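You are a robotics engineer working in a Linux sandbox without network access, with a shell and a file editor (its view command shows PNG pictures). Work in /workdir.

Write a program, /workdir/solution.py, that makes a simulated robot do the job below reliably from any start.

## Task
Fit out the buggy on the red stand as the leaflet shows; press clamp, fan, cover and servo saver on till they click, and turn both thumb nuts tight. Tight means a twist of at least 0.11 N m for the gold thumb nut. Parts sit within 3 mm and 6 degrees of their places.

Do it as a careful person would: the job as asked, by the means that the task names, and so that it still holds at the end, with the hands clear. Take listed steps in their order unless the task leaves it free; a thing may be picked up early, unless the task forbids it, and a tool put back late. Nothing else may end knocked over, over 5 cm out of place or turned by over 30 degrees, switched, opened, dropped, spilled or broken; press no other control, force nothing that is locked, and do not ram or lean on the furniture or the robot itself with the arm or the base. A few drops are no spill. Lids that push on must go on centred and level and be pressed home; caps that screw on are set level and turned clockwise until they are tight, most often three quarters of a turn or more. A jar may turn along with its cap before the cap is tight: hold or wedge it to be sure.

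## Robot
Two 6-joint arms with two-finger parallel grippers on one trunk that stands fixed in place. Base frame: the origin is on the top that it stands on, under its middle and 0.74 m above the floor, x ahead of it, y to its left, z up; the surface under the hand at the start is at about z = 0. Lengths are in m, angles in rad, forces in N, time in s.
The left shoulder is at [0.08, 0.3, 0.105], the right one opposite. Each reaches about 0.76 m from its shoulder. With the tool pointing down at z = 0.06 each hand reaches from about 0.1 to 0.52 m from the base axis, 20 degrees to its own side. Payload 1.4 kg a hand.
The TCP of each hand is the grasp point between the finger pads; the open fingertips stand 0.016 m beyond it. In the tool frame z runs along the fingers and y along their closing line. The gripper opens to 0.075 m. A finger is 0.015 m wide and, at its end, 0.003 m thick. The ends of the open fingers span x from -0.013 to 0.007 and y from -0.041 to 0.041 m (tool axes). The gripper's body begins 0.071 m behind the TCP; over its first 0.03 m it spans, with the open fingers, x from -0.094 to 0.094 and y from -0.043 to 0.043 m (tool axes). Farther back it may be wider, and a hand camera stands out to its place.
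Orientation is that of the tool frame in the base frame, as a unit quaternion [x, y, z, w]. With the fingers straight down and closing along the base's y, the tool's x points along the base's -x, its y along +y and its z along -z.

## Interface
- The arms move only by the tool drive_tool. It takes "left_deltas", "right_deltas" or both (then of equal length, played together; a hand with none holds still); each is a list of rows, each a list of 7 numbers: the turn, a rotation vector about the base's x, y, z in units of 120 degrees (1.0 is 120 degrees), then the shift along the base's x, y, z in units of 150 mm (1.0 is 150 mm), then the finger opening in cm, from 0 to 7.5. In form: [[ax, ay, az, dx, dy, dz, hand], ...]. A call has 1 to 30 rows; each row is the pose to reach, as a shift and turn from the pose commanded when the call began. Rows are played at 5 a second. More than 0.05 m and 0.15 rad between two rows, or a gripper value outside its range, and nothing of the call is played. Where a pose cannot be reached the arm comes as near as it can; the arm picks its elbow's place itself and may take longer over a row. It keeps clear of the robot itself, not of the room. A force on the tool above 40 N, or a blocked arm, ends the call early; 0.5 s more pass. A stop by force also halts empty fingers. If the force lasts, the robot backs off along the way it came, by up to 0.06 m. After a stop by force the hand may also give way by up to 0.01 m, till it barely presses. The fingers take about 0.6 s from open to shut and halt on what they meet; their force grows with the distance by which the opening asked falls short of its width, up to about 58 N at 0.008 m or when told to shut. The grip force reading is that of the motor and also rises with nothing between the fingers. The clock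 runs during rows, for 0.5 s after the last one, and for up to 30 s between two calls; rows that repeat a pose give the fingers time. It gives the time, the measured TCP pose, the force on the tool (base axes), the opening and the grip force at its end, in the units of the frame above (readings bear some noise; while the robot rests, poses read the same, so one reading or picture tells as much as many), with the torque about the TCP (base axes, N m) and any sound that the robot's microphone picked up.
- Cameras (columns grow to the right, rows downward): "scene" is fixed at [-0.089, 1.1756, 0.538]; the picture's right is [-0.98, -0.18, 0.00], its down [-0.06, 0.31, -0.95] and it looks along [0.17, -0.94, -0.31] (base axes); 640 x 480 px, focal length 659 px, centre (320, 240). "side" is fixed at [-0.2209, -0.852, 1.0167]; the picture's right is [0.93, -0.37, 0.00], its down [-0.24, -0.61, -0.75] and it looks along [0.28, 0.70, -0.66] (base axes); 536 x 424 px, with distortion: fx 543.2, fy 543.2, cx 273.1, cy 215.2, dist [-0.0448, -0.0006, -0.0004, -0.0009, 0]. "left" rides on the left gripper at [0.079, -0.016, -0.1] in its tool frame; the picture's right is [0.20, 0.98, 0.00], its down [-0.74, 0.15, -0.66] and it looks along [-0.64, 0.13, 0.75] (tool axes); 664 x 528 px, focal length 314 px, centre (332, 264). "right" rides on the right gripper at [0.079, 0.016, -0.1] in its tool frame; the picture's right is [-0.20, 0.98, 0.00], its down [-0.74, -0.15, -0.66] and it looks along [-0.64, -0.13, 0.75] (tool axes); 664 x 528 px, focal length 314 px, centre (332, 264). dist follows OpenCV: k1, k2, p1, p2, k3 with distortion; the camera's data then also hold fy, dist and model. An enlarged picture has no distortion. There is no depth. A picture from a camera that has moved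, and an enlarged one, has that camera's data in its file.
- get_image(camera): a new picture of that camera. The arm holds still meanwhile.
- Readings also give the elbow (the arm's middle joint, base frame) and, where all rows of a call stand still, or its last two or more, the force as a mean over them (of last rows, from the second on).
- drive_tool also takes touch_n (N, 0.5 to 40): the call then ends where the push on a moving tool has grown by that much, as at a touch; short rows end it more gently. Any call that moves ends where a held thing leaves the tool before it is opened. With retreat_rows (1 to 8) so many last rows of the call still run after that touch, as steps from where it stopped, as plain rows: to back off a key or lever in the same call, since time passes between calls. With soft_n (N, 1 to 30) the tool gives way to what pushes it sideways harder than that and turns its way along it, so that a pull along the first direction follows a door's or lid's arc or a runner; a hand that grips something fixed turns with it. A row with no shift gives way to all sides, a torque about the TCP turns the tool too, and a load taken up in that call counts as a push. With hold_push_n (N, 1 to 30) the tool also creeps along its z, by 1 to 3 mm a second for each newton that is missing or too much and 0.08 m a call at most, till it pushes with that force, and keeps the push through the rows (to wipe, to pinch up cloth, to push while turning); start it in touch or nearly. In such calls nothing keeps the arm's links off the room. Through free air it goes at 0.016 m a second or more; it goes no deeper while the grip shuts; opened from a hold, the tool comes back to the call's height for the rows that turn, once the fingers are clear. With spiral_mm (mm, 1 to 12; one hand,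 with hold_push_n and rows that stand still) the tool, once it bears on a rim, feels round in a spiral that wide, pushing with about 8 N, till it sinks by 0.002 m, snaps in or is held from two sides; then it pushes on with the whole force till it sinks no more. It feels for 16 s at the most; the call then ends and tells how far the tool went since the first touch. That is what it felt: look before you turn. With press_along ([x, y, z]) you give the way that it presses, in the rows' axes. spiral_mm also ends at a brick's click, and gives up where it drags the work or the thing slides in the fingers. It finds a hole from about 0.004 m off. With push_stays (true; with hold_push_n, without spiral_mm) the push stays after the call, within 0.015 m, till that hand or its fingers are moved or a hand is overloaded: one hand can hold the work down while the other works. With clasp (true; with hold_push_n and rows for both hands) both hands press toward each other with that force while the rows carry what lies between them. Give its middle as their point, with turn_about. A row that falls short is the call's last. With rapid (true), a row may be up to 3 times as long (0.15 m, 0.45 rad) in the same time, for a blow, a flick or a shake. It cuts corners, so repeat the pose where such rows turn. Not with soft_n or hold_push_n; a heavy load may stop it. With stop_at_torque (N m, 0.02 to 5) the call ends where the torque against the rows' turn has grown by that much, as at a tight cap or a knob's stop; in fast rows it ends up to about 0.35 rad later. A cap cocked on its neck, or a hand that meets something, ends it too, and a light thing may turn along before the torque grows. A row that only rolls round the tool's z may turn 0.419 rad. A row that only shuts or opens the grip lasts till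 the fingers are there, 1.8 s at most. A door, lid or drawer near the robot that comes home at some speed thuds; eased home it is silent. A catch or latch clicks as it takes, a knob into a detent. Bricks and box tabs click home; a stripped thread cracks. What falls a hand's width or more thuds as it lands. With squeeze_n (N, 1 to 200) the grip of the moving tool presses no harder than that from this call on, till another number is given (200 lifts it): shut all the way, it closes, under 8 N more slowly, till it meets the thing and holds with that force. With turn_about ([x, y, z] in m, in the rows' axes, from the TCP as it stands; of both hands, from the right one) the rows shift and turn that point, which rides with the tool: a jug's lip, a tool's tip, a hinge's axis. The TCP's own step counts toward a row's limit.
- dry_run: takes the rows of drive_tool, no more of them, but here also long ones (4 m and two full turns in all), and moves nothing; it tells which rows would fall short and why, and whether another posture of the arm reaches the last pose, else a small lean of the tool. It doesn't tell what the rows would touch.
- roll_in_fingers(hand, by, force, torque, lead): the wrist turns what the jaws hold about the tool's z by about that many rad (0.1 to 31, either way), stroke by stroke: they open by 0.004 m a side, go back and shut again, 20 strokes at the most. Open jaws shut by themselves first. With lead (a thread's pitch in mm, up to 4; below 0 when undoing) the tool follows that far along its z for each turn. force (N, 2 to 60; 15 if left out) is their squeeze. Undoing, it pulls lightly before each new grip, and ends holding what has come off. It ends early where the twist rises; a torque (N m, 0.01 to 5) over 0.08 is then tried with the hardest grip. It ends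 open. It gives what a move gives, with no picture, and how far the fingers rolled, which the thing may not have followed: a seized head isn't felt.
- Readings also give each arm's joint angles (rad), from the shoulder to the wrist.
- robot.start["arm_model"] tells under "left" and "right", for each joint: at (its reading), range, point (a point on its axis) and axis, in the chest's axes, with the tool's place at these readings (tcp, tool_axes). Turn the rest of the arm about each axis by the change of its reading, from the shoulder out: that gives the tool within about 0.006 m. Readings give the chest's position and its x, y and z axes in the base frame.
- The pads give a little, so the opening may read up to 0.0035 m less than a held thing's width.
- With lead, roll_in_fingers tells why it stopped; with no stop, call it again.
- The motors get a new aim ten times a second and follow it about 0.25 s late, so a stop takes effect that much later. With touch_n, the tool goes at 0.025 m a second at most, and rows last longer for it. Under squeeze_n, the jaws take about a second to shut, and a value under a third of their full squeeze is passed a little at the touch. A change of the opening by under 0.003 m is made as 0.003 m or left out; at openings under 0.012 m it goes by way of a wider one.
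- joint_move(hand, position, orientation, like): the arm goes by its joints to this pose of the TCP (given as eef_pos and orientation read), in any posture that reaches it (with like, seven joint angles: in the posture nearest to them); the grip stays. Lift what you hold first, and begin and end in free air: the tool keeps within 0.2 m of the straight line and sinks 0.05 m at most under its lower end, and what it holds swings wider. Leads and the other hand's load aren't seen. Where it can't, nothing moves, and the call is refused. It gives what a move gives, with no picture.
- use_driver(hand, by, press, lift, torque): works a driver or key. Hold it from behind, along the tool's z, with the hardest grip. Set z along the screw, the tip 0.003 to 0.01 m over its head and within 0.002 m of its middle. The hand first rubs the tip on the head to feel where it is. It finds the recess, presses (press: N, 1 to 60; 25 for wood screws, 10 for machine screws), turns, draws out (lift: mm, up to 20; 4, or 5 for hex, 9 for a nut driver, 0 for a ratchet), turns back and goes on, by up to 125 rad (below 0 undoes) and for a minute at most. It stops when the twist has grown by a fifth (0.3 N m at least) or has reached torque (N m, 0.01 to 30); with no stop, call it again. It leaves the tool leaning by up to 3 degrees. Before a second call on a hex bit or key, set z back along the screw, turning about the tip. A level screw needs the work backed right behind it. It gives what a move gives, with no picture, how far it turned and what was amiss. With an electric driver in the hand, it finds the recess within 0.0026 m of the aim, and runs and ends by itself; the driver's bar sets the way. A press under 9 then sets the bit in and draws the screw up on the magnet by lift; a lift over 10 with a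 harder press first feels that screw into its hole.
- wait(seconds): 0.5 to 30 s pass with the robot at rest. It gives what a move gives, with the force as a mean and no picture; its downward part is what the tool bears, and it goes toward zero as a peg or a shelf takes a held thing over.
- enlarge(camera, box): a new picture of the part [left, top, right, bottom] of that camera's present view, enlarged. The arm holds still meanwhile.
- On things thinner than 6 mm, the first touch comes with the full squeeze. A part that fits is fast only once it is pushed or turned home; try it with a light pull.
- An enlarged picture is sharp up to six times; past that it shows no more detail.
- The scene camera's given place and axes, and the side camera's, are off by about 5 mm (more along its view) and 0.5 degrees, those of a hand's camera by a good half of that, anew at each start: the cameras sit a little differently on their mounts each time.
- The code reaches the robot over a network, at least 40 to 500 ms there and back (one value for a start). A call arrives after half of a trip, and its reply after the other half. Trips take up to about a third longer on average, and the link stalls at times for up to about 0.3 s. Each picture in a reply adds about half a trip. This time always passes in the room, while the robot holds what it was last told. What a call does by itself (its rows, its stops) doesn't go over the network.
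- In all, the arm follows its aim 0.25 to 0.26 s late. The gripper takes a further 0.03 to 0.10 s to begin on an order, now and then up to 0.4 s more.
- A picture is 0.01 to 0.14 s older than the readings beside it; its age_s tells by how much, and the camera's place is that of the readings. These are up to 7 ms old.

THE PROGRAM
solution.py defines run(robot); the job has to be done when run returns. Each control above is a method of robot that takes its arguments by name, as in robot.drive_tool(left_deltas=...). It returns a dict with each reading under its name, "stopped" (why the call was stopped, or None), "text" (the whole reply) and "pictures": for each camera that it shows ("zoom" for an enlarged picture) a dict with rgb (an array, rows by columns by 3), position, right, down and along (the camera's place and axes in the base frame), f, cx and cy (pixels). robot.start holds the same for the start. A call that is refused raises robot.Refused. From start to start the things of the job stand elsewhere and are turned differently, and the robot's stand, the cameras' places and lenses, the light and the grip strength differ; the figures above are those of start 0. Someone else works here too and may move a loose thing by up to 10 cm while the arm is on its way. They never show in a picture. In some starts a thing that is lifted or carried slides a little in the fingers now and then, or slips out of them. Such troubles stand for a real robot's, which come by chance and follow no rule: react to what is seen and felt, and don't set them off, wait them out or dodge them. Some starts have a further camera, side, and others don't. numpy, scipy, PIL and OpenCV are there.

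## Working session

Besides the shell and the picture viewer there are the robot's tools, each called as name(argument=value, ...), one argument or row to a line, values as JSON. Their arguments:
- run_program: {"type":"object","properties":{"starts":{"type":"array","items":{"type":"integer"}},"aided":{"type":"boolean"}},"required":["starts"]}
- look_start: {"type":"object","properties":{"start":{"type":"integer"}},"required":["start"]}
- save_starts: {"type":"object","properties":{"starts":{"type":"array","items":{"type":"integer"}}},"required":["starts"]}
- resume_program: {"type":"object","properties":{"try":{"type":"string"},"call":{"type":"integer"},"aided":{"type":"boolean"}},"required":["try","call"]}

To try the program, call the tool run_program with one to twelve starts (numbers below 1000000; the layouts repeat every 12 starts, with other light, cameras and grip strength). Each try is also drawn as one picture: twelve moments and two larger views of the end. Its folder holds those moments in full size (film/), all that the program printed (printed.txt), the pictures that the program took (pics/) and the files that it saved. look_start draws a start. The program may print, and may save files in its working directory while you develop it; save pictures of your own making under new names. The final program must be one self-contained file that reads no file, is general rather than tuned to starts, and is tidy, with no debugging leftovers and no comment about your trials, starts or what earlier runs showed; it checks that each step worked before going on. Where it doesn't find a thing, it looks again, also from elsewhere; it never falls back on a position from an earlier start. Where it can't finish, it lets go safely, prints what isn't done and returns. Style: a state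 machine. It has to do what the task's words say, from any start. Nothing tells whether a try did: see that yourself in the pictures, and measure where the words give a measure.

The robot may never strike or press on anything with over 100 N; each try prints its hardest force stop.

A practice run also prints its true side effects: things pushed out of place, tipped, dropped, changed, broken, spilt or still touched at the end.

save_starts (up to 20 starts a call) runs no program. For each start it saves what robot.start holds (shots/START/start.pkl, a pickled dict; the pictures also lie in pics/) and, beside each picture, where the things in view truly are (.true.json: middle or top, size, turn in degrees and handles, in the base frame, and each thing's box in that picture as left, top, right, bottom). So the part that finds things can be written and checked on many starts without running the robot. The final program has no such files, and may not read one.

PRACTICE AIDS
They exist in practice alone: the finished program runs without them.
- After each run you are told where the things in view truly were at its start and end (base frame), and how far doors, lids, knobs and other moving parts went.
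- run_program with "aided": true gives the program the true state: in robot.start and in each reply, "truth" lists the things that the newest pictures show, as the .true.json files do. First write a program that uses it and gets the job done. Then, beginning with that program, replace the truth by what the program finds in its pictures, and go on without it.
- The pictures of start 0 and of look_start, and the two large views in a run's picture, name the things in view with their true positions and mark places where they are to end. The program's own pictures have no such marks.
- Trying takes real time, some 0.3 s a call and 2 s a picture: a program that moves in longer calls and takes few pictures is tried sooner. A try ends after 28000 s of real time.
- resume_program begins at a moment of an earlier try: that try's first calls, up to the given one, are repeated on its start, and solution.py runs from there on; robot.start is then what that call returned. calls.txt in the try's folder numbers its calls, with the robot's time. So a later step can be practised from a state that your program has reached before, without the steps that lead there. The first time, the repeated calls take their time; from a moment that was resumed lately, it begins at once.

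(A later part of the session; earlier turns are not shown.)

```bash
cd /workdir && ls runs | tail -12; ls runs/037_start46 | grep -v fit | head -50; wc -l runs/037_start4*/out.txt; sed -n '/choose 0/,$p' runs/037_start46/out.txt | cut -c1-150 | head -230
```

```text
034_start34
034_start35
034_start37
035_start35
036_start38
036_start39
036_start44
036_start45
036_start46
036_start47
037_start46
037_start47
calls.txt
ck214.pkl
ck226.pkl
ck240.pkl
ck262.pkl
ck284.pkl
ck291.pkl
ck352.pkl
ck371.pkl
ck380.pkl
ck402.pkl
ck414.pkl
ck444.pkl
ck453.pkl
ck471.pkl
ck479.pkl
ck503.pkl
ck526.pkl
ck562.pkl
ck597.pkl
ck606.pkl
ck624.pkl
ck648.pkl
ck657.pkl
ck679.pkl
ck700.pkl
ck709.pkl
ck734.pkl
ck746.pkl
film
film.png
log.pkl
out.txt
pics
printed.txt
prof.bin
solution.py
  837 runs/037_start46/out.txt
  689 runs/037_start47/out.txt
 1526 total
214 684s CHECKPOINT choose 0
214 692s MOVE motor right 0.63 0 > 1.89 0 seat 0 tip [0 0 13.0] w 36.0
217 699s part motor 0.5 622 [0.37 -0.55 -0.8] [0.37 0.41 0.26]
217 699s    truth motor at [142.0 -64.0 18.0] yaw 138.0 tilt 0 | error [1.15 -0.75 -0.76] 0.2
224 704s grip [2.06 -0.23 -0.13] 34.9 36.0 57.5 [0.9 1.2 0]
225 705s lifted 34.9 [-1.3 -2.3 -3.1] [0.75 -2.47 -5.6]
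226 705s CHECKPOINT seat 0
228 710s load motor 0.86 526 [0.09 -0.07 0.41] [0 -0.26 -0.15]
231 713s load motor 0.91 526 [-0.08 0.04 0.04] [-0.05 -0.08 0.06]
231 714s buggy right 0.82 1065 [0.14 -1.6 -0.27 -8.1 3.2 -5.9]
231 714s    truth motor at [32.0 -66.0 92.0] yaw 0 tilt 1 | error [0.43 0.15 -1.11] -0.04
234 716s laid [-1.33 0.2 4.7 -0.02 0.03 0.15] [1.8 2.1 0.4]
239 720s buggy right 0.77 1258 [0.55 -1.51 -0.61 -6.4 3.7 -4.8]
239 720s part motor 0.69 434 [-0.56 -1.46 -0.16] [-0.04 -0.42 -0.01]
239 720s    truth motor at [32.0 -69.0 66.0] yaw -1 tilt 8 | error [0.91 -0.45 -3.6] 0.99
240 721s CHECKPOINT choose 1
240 728s MOVE clamp right 5.2 42.0 > 1.07 25.0 [-263.8 70.7 22.2] 0 tip [-5.0 0 3.5] w 43.8
242 734s part clamp 0.96 356 [0.17 0.24 -1.13] [0 0.24 0.43]
242 734s    truth clamp at [120.0 -196.0 13.0] yaw -153.0 tilt 90 | error [-0.62 1.43 -1.29] -28.0
249 738s grip [1.27 -0.3 0.46] 42.6 43.8 57.0 [-1.3 0 -1]
250 739s lifted 42.6 [1.1 0.6 -0.3] [2.37 2.1 4.3]
252 746s load clamp 0.71 335 [-1.28 0.08 0.6] [1.01 0.04 1.06]
258 751s put down -0.36 [0.3 -1.1 6.1]
262 753s CHECKPOINT choose 1
262 765s MOVE clamp left 1.58 36.0 > 1.58 36.0 [172.7 268.9 4.0] 0 tip [0 0 3.5] w 43.8
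265 772s part clamp 0.97 469 [7.8 -8.7 -0.58] [-0.03 -0.13 -0.28]
265 772s    truth clamp at [-266.0 76.0 13.0] yaw -60.0 tilt 90 | error [1.16 -1.29 -0.71] 45.1
271 776s grip [2.2 0.74 1.27] 42.6 43.8 56.9 [1.5 0.1 -0.3]
272 777s lifted 42.6 [-0.4 0.6 -1] [2.12 1.12 -0.16]
274 782s load clamp 0.9 559 [0.43 -0.14 -0.84] [-0.35 -0.25 -1.33]
280 786s put down -1.41 [-1.1 -1.1 2.5]
284 788s CHECKPOINT choose 1
284 789s MOVE clamp left 0.04 6.0 > 0.8 6.0 seat 0 tip [0 0 25.0] w 25.8
286 792s part clamp 0.92 408 [-1.84 3.9 -0.28] [0.17 0.06 -0.16]
286 792s    truth clamp at [174.0 269.0 17.0] yaw 120.0 tilt 0 | error [-0.04 0 -0.28] -0.04
289 794s grip [0.32 -0.43 -0.06] 25.0 25.8 57.4 [-1.2 0.1 0.8]
290 795s lifted 25.0 [-0.7 0.7 -1.8] [-1.1 -0.48 -3.4]
291 796s CHECKPOINT seat 1
293 801s load clamp 0.91 329 [-1.02 -0.12 -0.52] [0.12 0.16 0.48]
296 804s load clamp 0.94 313 [-0.03 0 -0.01] [0.02 -0.08 -0]
296 805s buggy left 0.8 976 [-0.05 -0.14 0.18 -2.36 -2.42 1.41]
296 805s    truth clamp at [28.0 -66.0 103.0] yaw 0 tilt 0 | error [0.38 -0.71 -0.74] -0.16
305 812s laid [1.19 -0.61 3.7 -0.68 -0.43 0.01] [0.3 -1.4 5.4]
306 813s press 9 [-0.87 -0.41 -1.36 0.12 0.14 -0.12] [0.4 0.8 9.3]
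307 813s press 15 [-0.27 0.28 -1.95 0.16 0.17 0.01] [-0.4 1.2 11.6]
308 814s press 21 [-0.68 -0.06 -2.54 0.2 0.34 -0.01] [-0.5 0.8 14.3]
309 815s press 27 [-0.93 -0.04 -3.6 0.17 0.67 0.07] [0.8 0.7 21.2]
310 816s press 33 [-3.7 0.22 -6.1 0.72 1.05 -0.22] [0.9 -0.5 27.8]
311 818s press 39 [-2.87 1.18 -10.3 0.92 1.31 0.11] [0.5 1.2 29.9]
312 820s press 45 [-3.6 0.57 -11.5 0.94 1.49 -0.07] [3.1 -1.1 38.2]
314 823s pull [-0.13 0.12 4.2 -0.04 -0.03 0] [-0.3 -0.7 -1.1]
317 825s load clamp 0.9 316 [-0.03 -0.27 -0.16] [0.45 0.05 -0.36]
317 826s buggy left 0.82 967 [0.13 -0.15 -0.09 -2.15 -1.16 -0.8]
317 826s    truth clamp at [31.0 -67.0 105.0] yaw 1 tilt 1 | error [-0.54 -0.35 -0.43] -0.51
322 830s laid [-0.05 -0.45 4.2 -0.62 -0.5 -0.25] [1.6 0.3 3.5]
323 831s press 9 [-0.11 0.61 -1.55 0.11 0.27 -0.02] [-0.8 1.6 6.1]
324 832s press 15 [-0.87 0.03 -1.89 0.16 0.31 -0.15] [0.5 0.6 11.0]
325 833s press 21 [-1.09 -0.17 -2.72 0.22 0.33 -0.09] [0.3 0.8 15.1]
326 834s press 27 [-0.26 0.82 -3.8 0.28 0.5 0.01] [-0.5 0.6 19.6]
327 835s press 33 [-2.74 0.99 -7.7 0.8 0.82 -0.28] [0 1.8 26.5]
328 836s press 39 [-1.81 1.87 -10.6 0.83 1.03 -0.03] [1.3 -1 29.9]
329 837s press 45 [-3.2 0.81 -11.7 0.88 1.23 -0.29] [1.5 0.1 36.7]
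331 840s pull [-1.24 0.19 3.2 0.14 -0 -0.16] [-0.3 0.5 -1.6]
334 842s load clamp 0.92 306 [0.02 -0.05 -0.07] [0.26 0.01 -0.06]
334 843s buggy left 0.83 943 [-0.38 -0.23 -0.41 -3.0 -0.3 -0.07]
334 843s    truth clamp at [29.0 -67.0 106.0] yaw 0 tilt 0 | error [0.21 -0.77 -0.21] -0.31
336 846s laid [0.22 0.16 4.9 -0.41 -0.27 0.17] [0.9 -2.7 2.8]
337 847s press 9 [-0.93 -0.13 -1.15 0.08 0.15 -0.21] [1.9 -2.2 8.5]
338 848s press 15 [-1.4 -0.43 -2.07 0.21 0.25 -0.06] [0.6 -0.8 11.5]
339 849s press 21 [-0.7 0.25 -2.94 0.26 0.48 0.03] [0.1 0.4 14.0]
340 850s press 27 [-1.14 -0.2 -4.1 0.3 0.53 -0.16] [0.1 1.2 20.1]
341 851s press 33 [-2.43 0.39 -6.1 0.32 0.67 -0.11] [1.9 -0.6 25.7]
342 853s press 39 [-1.93 1.52 -11.0 0.96 1.25 -0.02] [0.4 1.3 30.5]
343 855s press 45 [-3.6 -0.09 -11.6 0.8 1.18 -0.34] [3.9 -2.1 35.6]
345 857s pull [-0.15 0.9 1.62 0.05 0.17 0.11] [-1.8 2.6 -1.7]
351 861s buggy left 0.82 997 [0.6 0.42 -0.01 -0.28 -3.1 0.72]
351 861s part clamp 0.69 379 [0.93 -1.32 -0.18] [-1.58 2.24 0.92]
351 861s    truth clamp at [31.0 -68.0 80.0] yaw 0 tilt 4 | error [0.59 -0.84 -3.7] 0.89
352 862s CHECKPOINT choose 2
352 868s MOVE speed controller left 2.15 30.0 > 1.65 30.0 [175.0 265.0 0] 0 tip [11.0 0 5.0] w 34.0
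354 873s part speed controller 0.89 773 [-1.22 0.07 -1.16] [-0.11 -0.12 0.59]
354 873s    truth speed controller at [37.0 177.0 12.0] yaw -135.0 tilt 0 | error [-0.88 -0.29 -1.66] 0.74
361 877s grip [-0.52 0.18 -0.43] 33.0 34.0 57.3 [-2.6 -0.3 0.3]
362 879s lifted 33.0 [-2.6 0.3 -1.1] [0.61 -2.28 -0.64]
364 882s load speed controller 0.83 706 [0.8 -0.34 -0.04] [1.36 0.8 0.85]
367 885s put down -1.23 [0.7 0.4 1.9]
371 888s CHECKPOINT choose 2
371 889s MOVE speed controller left 0 0 > 0 0 seat 0 tip [0 0 9.0] w 34.0
373 892s part speed controller 0.92 743 [0.49 0.68 -2.6] [-0.09 0.21 -0.25]
373 892s    truth speed controller at [176.0 266.0 12.0] yaw -80.0 tilt 0 | error [-0.05 -1.1 -3.1] -0.31
378 894s grip [-0.35 0.17 -0.37] 33.3 34.0 57.2 [0.2 0.5 2.9]
379 896s lifted 33.3 [0.3 -0.6 -1.1] [-0.7 0.27 -1.41]
380 896s CHECKPOINT seat 2
382 907s load speed controller 0.7 719 [0.79 0.29 -0.27] [-0.32 -1.17 -0.22]
385 917s load speed controller 0.66 736 [-0.08 0.15 0.22] [-0.32 0.1 0]
385 918s buggy left 0.85 810 [0.28 -0.68 -0.7 0.31 -5.7 -2.04]
385 918s    truth speed controller at [32.0 -19.0 70.0] yaw -180.0 tilt 1 | error [0.8 1.37 -3.3] -0.12
392 926s rim [1.51 -3.1 4.3 -0.23 -0.2 -0.21] [0.5 -0.8 3.4]
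393 928s dip [1.55 -3.2 4.4 -5.1 -4.6 -0.07] [1.4 -1 4.0]
394 929s slid [-1.57 2.32 2.33 -4.8 -5.1 0.16] [3.8 -3.8 0.8]
395 931s level [-1.55 3.2 -2.41 0.43 0.18 0.13] [0.6 0.1 3.6]
396 933s down [-0.09 1.2 -2.03 0.49 0.1 0.08] [-1.9 1.7 2.4]
401 937s buggy left 0.92 948 [-0.41 0.55 0.87 0.26 0.05 -0.46]
401 937s part speed controller 0.94 700 [-0.08 0.37 -0.66] [0.95 -0.25 -0.1]
401 937s    truth speed controller at [32.0 -17.0 55.0] yaw -180.0 tilt 0 | error [-0.13 0.18 -1.16] -0.1
402 938s CHECKPOINT choose 3
402 938s MOVE fan left 0 0 > 0 0 seat 0 tip [0 0 5.0] w 28.0
405 942s part fan 0.82 464 [0.49 0.36 -2.6] [0.02 -0.04 0.65]
405 942s    truth fan at [82.0 244.0 6.0] yaw -93.0 tilt 0 | error [-0.35 -0.45 -3.1] -0.12
412 945s grip [-0.64 -0.18 -1.23] 26.9 28.0 57.4 [0.3 1.5 -0.1]
413 946s lifted 26.9 [-1.2 0.9 -1.4] [-0.82 0.04 -2.2]
414 947s CHECKPOINT seat 3
415 949s off after travel [2.27 22.6 -24.9 11.2 1.29 4.9]
418 951s load fan 0.98 327 [-0.92 0.28 0.39] [0.07 -0.39 0.44]
421 953s load fan 0.97 231 [-0 0.06 -0.04] [-0.09 -0.36 0.22]
421 954s buggy left 0.77 1042 [0.19 -1.41 0.2 -6.5 -5.2 -3.6]
421 954s    truth fan at [28.0 -14.0 80.0] yaw -180.0 tilt 1 | error [1.89 -0.16 -2.81] -0.02
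421 954s part speed controller 0.86 233 [0.23 0.34 0.22] [-0.17 0.04 0.15]
421 954s    truth speed controller at [32.0 -17.0 55.0] yaw -180.0 tilt 0 | error [0.1 0.55 -0.94] 0.05
430 961s rim [2.29 2.1 -0.87 -0.09 -0.03 -0] [2.4 -1.9 1.1]
431 962s dip [1.68 1.41 -0.35 5.0 -5.4 0.15] [0.3 0.5 4.5]
432 963s slid [-0.35 -2.11 0.35 5.2 -5.8 0.17] [1.2 1.1 4.8]
433 965s level [0.04 -1.79 -2.08 -0.41 -0.17 0.11] [2.8 0.5 8.6]
434 966s down [1.9 0.53 -2.47 -0.18 -0.46 0.2] [-1.1 2.3 6.3]
435 967s press 9 [0.4 0.45 -0.46 0.03 0.01 0.1] [-0.4 0.7 9.7]
436 968s press 15 [0.17 -0.21 -1.18 0.12 -0.07 -0.07] [0.2 -0.7 15.9]
437 968s    HEARD snap None
437 968s press 21 [0.82 0.4 -2.55 0.13 -0.07 0.06] [0.4 0.2 18.1]
443 973s buggy left 0.79 1182 [0.28 0.8 0.31 -3.8 4.8 0.36]
443 973s part fan 0.98 217 [-0.77 -0.36 -0.56] [0.63 1.18 0.69]
443 973s    truth fan at [31.0 -17.0 69.0] yaw -180.0 tilt 0 | error [0.34 -0.42 -1.36] 0.68
444 974s CHECKPOINT choose 4
444 976s MOVE receiver left 0 0 > 0 0 seat 0 tip [0 0 7.0] w 24.0
446 979s part receiver 0.96 928 [-0.65 -0.51 -1.98] [-0.34 -0.23 0.42]
446 979s    truth receiver at [-149.0 77.0 8.0] yaw -160.0 tilt 0 | error [0.85 -1.43 -1.98] -0.19
451 982s grip [-0.14 -0.23 1.03] 23.0 24.0 56.5 [0.6 0.2 1.8]
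452 983s lifted 23.0 [0.1 -0.4 -1] [0.51 -0.32 -1.56]
453 983s CHECKPOINT seat 4
455 987s load receiver 0.95 742 [0.33 0.03 -0.28] [0.3 1.45 0.1]
458 989s load receiver 0.94 732 [-0.02 0.01 0.07] [-0.04 0.13 0.04]
458 990s buggy left 0.73 1007 [0.26 -0.93 0.29 -4.3 -1.51 -2.46]
458 990s    truth receiver at [32.0 32.0 64.0] yaw 0 tilt 1 | error [0.4 -0.12 -0.74] -0.02
461 993s rim [3.2 1.59 4.4 -0.14 -0.27 -0.01] [-0.5 -1.1 5.0]
462 994s dip [1.91 0.92 4.0 5.8 -4.8 -0.08] [-1.8 1.9 2.2]
463 995s slid [-1.44 -1.52 2.97 5.9 -4.4 -0.03] [1.4 3.1 1.1]
464 998s level [-1.06 -1.73 0.87 -0.22 -0.39 -0.02] [3.7 0.7 5.4]
465 998s down [0.43 0.5 0.38 -0.07 -0.23 0.13] [0.5 -0.1 4.3]
470 1002s buggy left 0.76 1199 [0.45 0.16 0.46 -7.0 0.35 0.78]
470 1002s part receiver 0.97 609 [-0.1 -0.36 -1.15] [0.17 0.38 0.08]
470 1002s    truth receiver at [31.0 31.0 51.0] yaw 0 tilt 0 | error [0.95 -0.38 -1.15] 0.08
471 1003s CHECKPOINT choose 5
471 1004s MOVE cover right 0.18 12.0 > 0.88 12.0 seat 0 tip [0 0 7.0] w 45.6
474 1008s part cover 0.95 585 [-1.52 2.3 -0.59] [0.01 -0 0.07]
474 1008s    truth cover at [-154.0 -51.0 10.0] yaw -1 tilt 0 | error [-0.49 1.25 -1.09] -0.15
477 1009s grip [0.39 0.74 -0.26] 44.8 45.6 57.1 [0.8 0 2.4]
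478 1011s lifted 44.8 [0 0 -1.5] [1.28 -0.42 -0.82]
479 1011s CHECKPOINT seat 5
481 1014s load cover 0.92 607 [-0.4 0.04 -1.37] [0.11 -0.51 -0.09]
484 1016s load cover 0.9 531 [-0.36 -0.09 0.41] [0.04 -1.46 0.07]
484 1017s buggy right 0.8 734 [-0.85 1.33 -0.48 2.07 -5.9 1.33]
484 1017s    truth cover at [34.0 29.0 79.0] yaw 0 tilt 0 | error [0.67 -0.43 -0.15] -0.13
489 1020s rim [-3.4 1.41 7.2 0.03 0.01 0.05] [2.6 3.8 4.7]
490 1022s dip [-2.9 0.73 6.4 -6.1 -4.3 0] [-2.5 -6.6 0.6]
491 1023s slid [0.96 -1.31 6.6 -6.1 -4.5 0.09] [-2 3.2 2.7]
492 1025s level [3.7 -2.33 0.63 -0.39 -0.82 -0.4] [0.6 3.8 3.9]
493 1026s down [0.05 -0.16 0.67 -0.13 -0.44 0.13] [1.9 2.4 5.3]
494 1027s press 9 [0.52 -0.39 -0.72 -0.08 -0.04 -0.06] [1.4 2 9.4]
495 1027s press 15 [-0.51 -0.17 -1.86 -0.55 0.27 0.06] [-1 -0.5 12.1]
496 1028s    HEARD snap None
496 1028s press 21 [0.32 -0.8 -3.3 -0.28 0.43 -0.03] [0.8 0.8 19.7]
502 1033s buggy right 0.79 958 [0.95 -0.11 0.11 -0.78 -4.9 -1.07]
502 1033s part cover 0.81 458 [-0.11 -0.58 0.49] [-0.93 0.15 0.07]
502 1033s    truth cover at [32.0 31.0 53.0] yaw 0 tilt 0 | error [-0.09 -0.43 -0.01] 0.07
503 1034s CHECKPOINT choose 6
503 1045s rake servo [-124.9 188.2 20.5] 18.8
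503 1045s MOVE strap right 0.15 0 > 0.16 0 [-300.0 -160.0 0] 0 tip [0 0 5.0] w 11.5
505 1050s part strap 0.91 599 [0.08 -1.04 -0.72] [0.02 0.03 -0.26]
505 1050s    truth strap at [-79.0 -271.0 7.0] yaw 91.0 tilt 0 | error [-18.6 -1.56 -0.72] 0.17
512 1053s grip [0.57 0 -0.44] 10.9 11.5 57.1 [0.3 -0.3 1]
513 1054s lifted 10.9 [0.2 0.3 -1.1] [-0.18 -1.29 -0.69]
516 1066s load strap 0.83 367 [-0.05 0.05 0.73] [0.18 -0.55 -0.32]
522 1070s put down -0.99 [-1.1 -0.9 4.4]
526 1071s CHECKPOINT choose 6
526 1082s rake servo [-124.9 188.2 20.5] 16.3
526 1082s MOVE strap left 0.18 12.0 > 16.1 12.0 [-95.1 299.8 3.0] [-13.2 -49.3 0] tip [0 0 5.0] w 11.5
530 1093s part strap 0.88 472 [-2.41 -3.7 0.04] [0.02 0.01 -0.23]
530 1093s    truth strap at [-318.0 -165.0 7.0] yaw -80.0 tilt 0 | error [16.2 1.2 0.04] -0.43
533 1094s grip [-0.66 -0.03 -0.21] 10.9 11.5 57.0 [-0.9 0.3 0.3]
534 1095s lifted 10.9 [0.2 -0.5 -1.6] [1.02 -0.29 -3.0]
538 1109s load strap 0.9 367 [-0.67 0.01 -0.3] [-0.16 -0.54 0.62]
538 1109s buggy left 0 0 [0 0 0 0 0 0]
544 1113s raked [-4.4 -16.4 0] [-0.99 1.3 5.8 -0.38 0.24 -0.1] [-0.2 4.8 11.3]
545 1114s raked [-8.8 -32.8 0] [4.6 6.2 7.5 0.93 -1.01 0] [0.2 5.4 11.2]
546 1115s raked [-13.2 -49.3 0] [9.7 10.3 8.1 2.11 -2.26 -0.17] [0.4 7.2 14.6]
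547 1123s aside 0.18 [-300.0 -160.0 0]
549 1136s load strap 0.85 363 [0.81 -0.04 -0.87] [-0.24 5.8 -0.05]
555 1141s put down 1.75 [-0.6 -0.5 5.6]
561 1154s buggy left 0.83 355 [-2.45 0.13 0.92 -1.11 5.5 -7.4]
561 1155s part servo 0.95 472 [4.3 -0.81 -2.31] [0.25 -0.09 -6.7]
561 1155s    cand servo 0.36 0.95 472 TRUE [2.35 -1.57] 1
561 1155s part servo 0.95 472 [5.0 -3.8 -2.29] [0.23 -0.12 2.12]
561 1156s    cand servo 0.35 0.95 472 TRUE [2.34 -1.56] 0
561 1156s identified 0.57 servo
562 1156s CHECKPOINT choose 6
562 1161s rake servo [-124.6 151.4 20.5] 3.6
562 1161s MOVE strap left 0.18 12.0 > 3.4 12.0 [-69.1 247.7 3.0] [-38.0 -65.8 0] tip [0 0 5.0] w 11.5
564 1165s part strap 0.86 606 [-0.8 0.96 -0.14] [-0.01 0.01 0.27]
564 1165s    truth strap at [-316.0 -160.0 7.0] yaw -79.0 tilt 0 | error [16.2 1.5 -0.14] -0.58
569 1168s grip [0.71 0.1 -1.23] 10.9 11.5 56.9 [0.4 -0.2 3.0]
570 1169s lifted 10.9 [0.6 0.4 -2.9] [1.17 1.86 -1.94]
574 1176s load strap 0.88 386 [-0.31 0.04 -0.18] [-0.08 -0.34 0.18]
574 1176s buggy left 0.02 41 [0.09 0.13 -0.11 0.34 -0.02 0.21]
578 1179s raked [-9.5 -16.5 0] [-0.5 -0.27 0.58 0.1 -0.49 -0.1] [1.8 1.8 -0.6]
579 1180s raked [-19.0 -32.9 0] [0.25 0.61 0.68 -0.18 -0.39 -0.08] [1.3 1.2 0.1]
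580 1181s raked [-28.5 -49.4 0] [1.05 1.23 0.75 0.1 -0.19 -0.15] [1.5 1.7 0.5]
581 1182s raked [-38.0 -65.8 0] [1.67 -0.41 1.17 0.02 -0.61 -0.31] [1.6 1.4 0]
582 1188s aside 0.18 [-300.0 -160.0 0]
584 1196s load strap 0.9 404 [-0.26 -0 -0.11] [-0.22 0.74 -0.01]
590 1200s put down -0.28 [0 -0.4 2]
596 1208s buggy left 0.78 476 [-0.82 2.07 -0.29 13.2 4.7 1.62]
596 1209s part servo 0.9 507 [0.85 -1.9 -1.78] [-0.08 -0.02 -12.4]
596 1209s    cand servo 0.36 0.9 507 TRUE [1.77 -0.29] 0
596 1209s identified 0.54 servo
597 1209s CHECKPOINT choose 6
597 1211s MOVE servo left 0.13 0 > 0 0 seat 0 tip [0 0 18.0] w 20.0
599 1213s part servo 0.85 392 [0.28 -1.05 -2.11] [-0.04 -0.03 0.18]
599 1213s    truth servo at [-169.0 87.0 21.0] yaw -30.0 tilt 0 | error [2.04 -1.33 -2.11] 0.18
604 1216s grip [-0.37 0.65 -0.06] 19.2 20.0 57.4 [-0.7 -0.4 0.1]
605 1217s lifted 19.2 [-0.8 -0.3 -1.2] [1 -0.68 -0.81]
606 1217s CHECKPOINT seat 6
```

```bash
cd /workdir && sed -n '/CHECKPOINT seat 6/,$p' runs/037_start46/out.txt | grep -v "truth speed\| load \| buggy " | cut -c1-140 | head -150
```

```text
606 1217s CHECKPOINT seat 6
611 1223s    truth servo at [31.0 76.0 97.0] yaw 0 tilt 0 | error [0.78 0.41 -0.33] -0.01
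614 1226s rim [1.39 2.87 9.7 -0.02 0.11 0.26] [-0.7 -1.1 5.5]
615 1227s dip [0.54 1.38 10.0 5.6 -3.8 -0.24] [0.3 -0.7 7.9]
616 1228s slid [-1.68 -1.66 8.0 5.4 -3.8 0.01] [1.9 0.3 0.4]
617 1231s level [-1.25 -1.75 -1.23 0.04 0.39 0.17] [2.4 1.7 6.6]
618 1232s down [0.59 1.01 -0.81 0.2 0.18 0.33] [-0.2 -1 1]
623 1236s part servo 0.98 315 [-0.62 -0.4 -0.63] [0.14 0.39 0.04]
623 1236s    truth servo at [32.0 76.0 64.0] yaw 0 tilt 0 | error [-0.48 -0.45 -0.63] 0.04
624 1237s CHECKPOINT choose 7
624 1242s MOVE servo saver right 0.2 6.0 > 0.16 6.0 [-150.0 15.0 0] 0 tip [0 0 3] w 15.0
628 1248s part servo saver 0.97 159 [-0.36 1.02 -0.1] [-0.01 -0 -0.4]
628 1248s    truth servo saver at [-92.0 -21.0 6.0] yaw 63.0 tilt 0 | error [-0.44 1.49 -0.1] 0.21
635 1251s grip [0.28 1.26 1.35] 13.4 15.0 57.5 [-0.2 0.6 0.3]
636 1253s lifted 13.4 [-0.1 0 -1.5] [0.71 -0.32 -1.05]
644 1261s put down -1.86 [0.3 0.7 0.6]
648 1262s CHECKPOINT choose 7
648 1264s MOVE servo saver left 0 0 > 0 0 seat 0 tip [0 0 3] w 15.0
651 1269s part servo saver 0.86 363 [0.25 -3.9 -0.23] [0.08 0.01 -1.45]
651 1269s    truth servo saver at [-151.0 20.0 6.0] yaw -2 tilt 0 | error [1.04 -0.69 -0.22] 0.35
655 1272s grip [0.3 -0.43 0.98] 13.8 15.0 56.5 [-0.8 -0.6 1.5]
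656 1273s lifted 13.8 [-0.7 0.2 -1.6] [0.84 1.97 -2.13]
657 1273s CHECKPOINT seat 7
662 1285s    truth servo saver at [23.0 86.0 98.0] yaw 1 tilt 0 | error [0.21 -0.66 -0.09] -1.71
662 1285s part servo 0.91 308 [0.04 -0.41 -0.25] [0.06 0.08 -0.34]
662 1285s    truth servo at [32.0 76.0 64.0] yaw 0 tilt 0 | error [-0.42 -0.88 -0.88] -0.3
668 1291s hop [-0.05 -0.05 0] [-0.52 0.58 0.1 -0.04 0.27 -0.06] [-0.7 0.8 4.7]
669 1292s sunk [-0.64 -0.18 0.04 -0.17 0.08 -0.15] [0.3 -0.5 5.0]
670 1293s press 9 [-0.69 -0.56 -0.41 -0.03 0.06 -0.13] [1.2 -1.5 11.0]
671 1294s press 15 [-0.26 -0.24 -1.02 -0.09 0.14 0.03] [0.5 -0.1 13.8]
672 1295s    HEARD snap None
672 1295s press 21 [-0.33 -0.83 -2.76 -0.2 0.2 0.02] [0.4 1.1 16.8]
678 1301s part servo saver 0.98 244 [-0.22 0.38 -0.54] [0.68 0.15 0.98]
678 1301s    truth servo saver at [21.0 84.0 86.0] yaw 1 tilt 0 | error [0.65 0.8 0.56] -0.02
679 1302s CHECKPOINT choose 8
679 1314s MOVE pack right 1.05 6.0 > 0.65 6.0 [25.0 -235.0 0] 0 tip [0 -12.0 9.0] w 47.0
682 1321s part pack 0.75 680 [1.31 0.82 -1.11] [0.26 -0.21 0.26]
682 1321s    truth pack at [-84.0 -204.0 12.0] yaw 75.0 tilt 0 | error [-0.84 -0.43 -1.11] 0.31
687 1324s grip [-0.21 -0.35 -1.38] 45.8 47.0 56.5 [-0.7 1.7 2.4]
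688 1325s lifted 45.8 [0.5 0.3 -4.6] [1.27 -0.24 0.11]
696 1334s put down -0.21 [1.2 -0.1 -0.6]
700 1336s CHECKPOINT choose 8
700 1338s MOVE pack right 0.06 6.0 > 0.2 6.0 seat 0 tip [0 0 9.0] w 47.0
702 1343s part pack 0.69 989 [-0.04 0.11 -0.44] [-0.14 -0.35 -0]
702 1343s    truth pack at [27.0 -235.0 12.0] yaw 40.0 tilt 0 | error [-0.63 0.26 -0.44] -0.21
707 1346s grip [-0.07 -0.47 -0.29] 45.8 47.0 56.8 [0.4 0.7 3.0]
708 1346s lifted 45.8 [-0.5 1.2 -5.0] [0.93 0.07 0.03]
709 1347s CHECKPOINT seat 8
715 1358s    truth pack at [-35.0 -1 69.0] yaw 0 tilt 1 | error [-1.4 -0.36 0.66] 0.25
724 1365s rim [2.04 2.92 7.5 0.26 -0.16 -0.19] [0.6 -0.1 0.3]
725 1367s dip [1.15 3.9 5.5 2.39 -2.71 -0.04] [1.5 0.5 -0.1]
726 1368s slid [-3.5 -1.96 5.2 2.04 -2.76 -0.28] [2.7 1.9 -2.9]
727 1370s level [-3.9 -2.79 0.19 -0.54 0.5 0.3] [0.8 4.3 1.9]
728 1371s down [-1.46 -0.85 -0.32 -0.18 0.31 0.12] [-2.7 -2.6 -2.3]
733 1375s part pack 0.82 464 [-3.1 -0.66 0.44] [-0.2 -0.03 -0.18]
733 1375s    truth pack at [-38.0 0 55.0] yaw 0 tilt 0 | error [-1.1 -0.61 0.44] -0.18
734 1376s CHECKPOINT choose 9
734 1382s MOVE strap left 0.29 0 > 0 0 seat 0 tip [0 0 5.0] w 11.5
737 1392s part strap 0.87 635 [-3.3 -1.35 0.24] [0.02 0.04 0.21]
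737 1392s    truth strap at [-319.0 -162.0 7.0] yaw -80.0 tilt 0 | error [14.1 -0.47 0.24] 0.22
744 1395s grip [-1.84 0.56 1.67] 10.9 11.5 57.6 [0.4 0.1 -0.6]
745 1396s lifted 10.9 [-0.3 0.3 -1.5] [1.17 2.19 -3.2]
746 1397s CHECKPOINT seat 9
751 1416s    truth strap at [-36.0 12.0 93.0] yaw -180.0 tilt 0 | error [0.26 -11.0 -0.28] -0.1
754 1420s hop [0.07 -0.11 0.37] [-0.39 0.08 10.9 0.02 0.18 -0.25] [0.1 -0.6 4.2]
756 1422s hop [-0.66 -0.1 0.33] [0.89 2.08 11.2 -0.19 -0.04 0.22] [1.1 -3.9 4.9]
758 1424s hop [-0.5 0.21 0.21] [0.62 1.54 10.9 -0.03 0.07 0.14] [-0.3 -0.9 5.1]
760 1427s hop [-0.56 0.34 -0.07] [0.55 0.22 10.8 0 -0.01 0.02] [1.9 -3.3 5.9]
762 1429s hop [0.06 1.19 1.48] [0.35 0.75 10.0 0.15 0.27 0.14] [1.1 -1.3 5.1]
764 1431s hop [0.06 1.19 1.48] [0.5 0.58 10.9 -0.26 -0.17 0.03] [1.8 -2.2 4.2]
766 1434s hop [0.06 1.19 1.48] [-0.01 0.28 10.4 0.18 0.06 0.17] [1.4 -2.5 4.1]
768 1437s hop [-0.07 1.56 -0.5] [-0.68 0.18 9.8 0.5 0.27 0.08] [1.7 -2.6 4.3]
769 1438s sunk [-0.53 0.33 9.5 -0.03 -0.04 0.09] [1.1 -1.7 4.8]
771 1441s hop [-0.07 1.56 -0.5] [-0.59 0.46 8.7 0.62 0.39 0.15] [1.6 -3.2 4.1]
772 1442s sunk [-0.46 0.86 9.1 0.04 -0 0.15] [2 -2.6 6.4]
774 1446s hop [-0.07 1.56 -0.5] [-1.23 1 9.0 0.32 0.35 0.16] [0.5 -2.8 2.6]
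775 1447s sunk [-1.18 1.15 9.6 -0.45 -0.27 0.19] [0 -2.6 5.9]
777 1450s hop [-0.07 1.56 -0.5] [-1.35 0.43 8.7 0.3 0.14 0.1] [-0.1 -1.6 5.0]
778 1451s sunk [-0.69 0.97 8.7 -0.05 -0.17 0.19] [1 -2.4 7.8]
780 1454s hop [-0.3 1.54 1.22] [-3.6 1.32 8.1 0.72 0.54 -0.09] [1.8 -2.8 4.8]
781 1455s sunk [-3.2 1.9 8.5 -0.01 -0.16 -0.08] [1.3 -2.6 6.0]
783 1458s hop [-0.3 1.54 1.22] [-2.93 0.57 8.8 0.24 0.41 0.01] [1.3 -3.0 3.8]
784 1459s sunk [-3.2 0.72 8.9 0.04 -0.27 -0.14] [0 -2 4.1]
786 1463s hop [-0.3 1.54 1.22] [-0.71 2.33 7.8 0.7 0.58 0.25] [0.5 -2.6 4.1]
787 1464s sunk [-0.89 2.34 8.8 -0.27 -0.1 0.25] [1.1 -4.3 7.0]
788 1465s pull [-0.57 1.02 3.1 0.12 -0.04 -0.05] [0.5 -0.1 -0.6]
791 1469s    truth strap at [-37.0 11.0 90.0] yaw -180.0 tilt 2 | error [0.61 -11.7 -0.51] -0.12
793 1471s hop [0.07 -0.11 0.37] [-0.64 1.79 10.9 -0.03 -0.07 0.4] [0.9 -3.2 5.9]
795 1474s hop [-0.4 0.01 -0.79] [-0.88 0.22 10.4 0.2 0.1 0.11] [0.8 -2 3.8]
797 1476s hop [-0.5 0.21 0.21] [2.92 -0.3 10.3 -0.1 0.04 -0.04] [-0.1 1.7 4.0]
799 1479s hop [-0.5 0.21 0.21] [2.35 0.24 10.1 0.15 0.05 -0.14] [1.6 -1.7 6.1]
801 1481s hop [-0.5 0.21 0.21] [1.7 0.98 10.5 -0.05 -0.05 -0.17] [-0.5 -0.2 3.6]
803 1483s hop [-0.2 0.45 -0.42] [-0.38 -0.88 10.0 0.19 -0.11 -0.28] [-0.5 -1.5 5.4]
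804 1484s sunk [0.32 -0.35 9.6 0.12 -0.04 -0.06] [0.5 -2.5 8.3]
806 1486s hop [-0.5 0.21 0.21] [-0.37 -1.13 10.1 -0.02 0.11 -0.12] [0.2 -1.3 6.9]
808 1488s hop [-0.45 -0.46 -0.9] [0.15 0.01 10.2 0.02 0.1 0.05] [1.3 -3.6 5.8]
810 1490s hop [-0.38 -0.83 -0.36] [-0.26 0.91 10.3 -0.11 -0.09 -0.05] [0.7 -3.1 6.2]
812 1492s hop [-1.2 0.88 1.39] [0.13 -1.2 10.2 0.15 0.07 0.01] [0.9 -3.0 4.6]
814 1494s hop [-1.19 0.49 0.69] [1.63 -0.62 10.3 0.07 0.05 0.2] [0.3 -2.6 5.4]
816 1496s hop [-0.51 -1.24 0.79] [0.83 -1.21 10.2 0.08 0.04 -0.06] [1 -3.6 4.9]
818 1498s hop [-0.59 -1.39 -1.38] [1.51 1.89 10.1 0.08 0.15 0.08] [1.5 -3.1 5.0]
820 1500s hop [-0.51 -1.24 0.79] [2.04 2.94 10.2 -0.1 0.02 0.11] [0.3 -0.8 4.5]
821 1501s pull [-0.51 1.42 3 0.16 0.24 0.14] [0.1 -1 -1.9]
Traceback (most recent call last):
  File "/workdir/dev/r.py", line 78, in go_on
    try: job.run(getattr(job,name))
         ~~~~~~~^^^^^^^^^^^^^^^^^^^
  File "/workdir/src/s11_job.py", line 23, in run
    state = state and state()
                      ~~~~~^^
  File "/workdir/src/s11_job.py", line 171, in seat
    self.hand.seat(self.holds[1])
    ~~~~~~~~~~~~~~^^^^^^^^^^^^^^^
  File "/workdir/src/s9_handling.py", line 175, in seat
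    self.carry([shifted(self.where, Z * 0.003), shifted(seat, Z * (kind.entry + 0.007))], 0.004)
    ~~~~~~~~~~^^^^^^^^^^^^^^^^^^^^^^^^^^^^^^^^^^^^^^^^^^^^^^^^^^^^^^^^^^^^^^^^^^^^^^^^^^^^^^^^^^
  File "/workdir/src/s9_handling.py", line 32, in carry
    self.arm.glide([where @ inv(self.arm.held) for where in poses], step, None, force, point)
    ~~~~~~~~~~~~~~^^^^^^^^^^^^^^^^^^^^^^^^^^^^^^^^^^^^^^^^^^^^^^^^^^^^^^^^^^^^^^^^^^^^^^^^^^^
  File "/workdir/src/s6_arm.py", line 218, in glide
    self.follow(way, grip, 0 if force is None else self.bearing(way[-1], force, point))
    ~~~~~~~~~~~^^^^^^^^^^^^^^^^^^^^^^^^^^^^^^^^^^^^^^^^^^^^^^^^^^^^^^^^^^^^^^^^^^^^^^^^
  File "/workdir/src/s6_arm.py", line 209, in follow
    self.play(commands + pushes, grip, **options)
    ~~~~~~~~~^^^^^^^^^^^^^^^^^^^^^^^^^^^^^^^^^^^^
  File "/workdir/src/s6_arm.py", line 200, in play
    self.rows(rows[1:], grip, **options)
    ~~~~~~~~~^^^^^^^^^^^^^^^^^^^^^^^^^^^
  File "/workdir/src/s6_arm.py", line 175, in rows
    reply = self.link.call('drive_tool', **{f'{self.hand}_deltas': rows.tolist()}, **options)
  File "/workdir/dev/r.py", line 35, in call
    if time.time()-devlog.T0>s.limit: raise TimeoutError('dev limit')
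                                      ^^^^^^^^^^^^^^^^^^^^^^^^^^^^^^^
TimeoutError: dev limit
821 1501s END cpu 642.4 step 9
```

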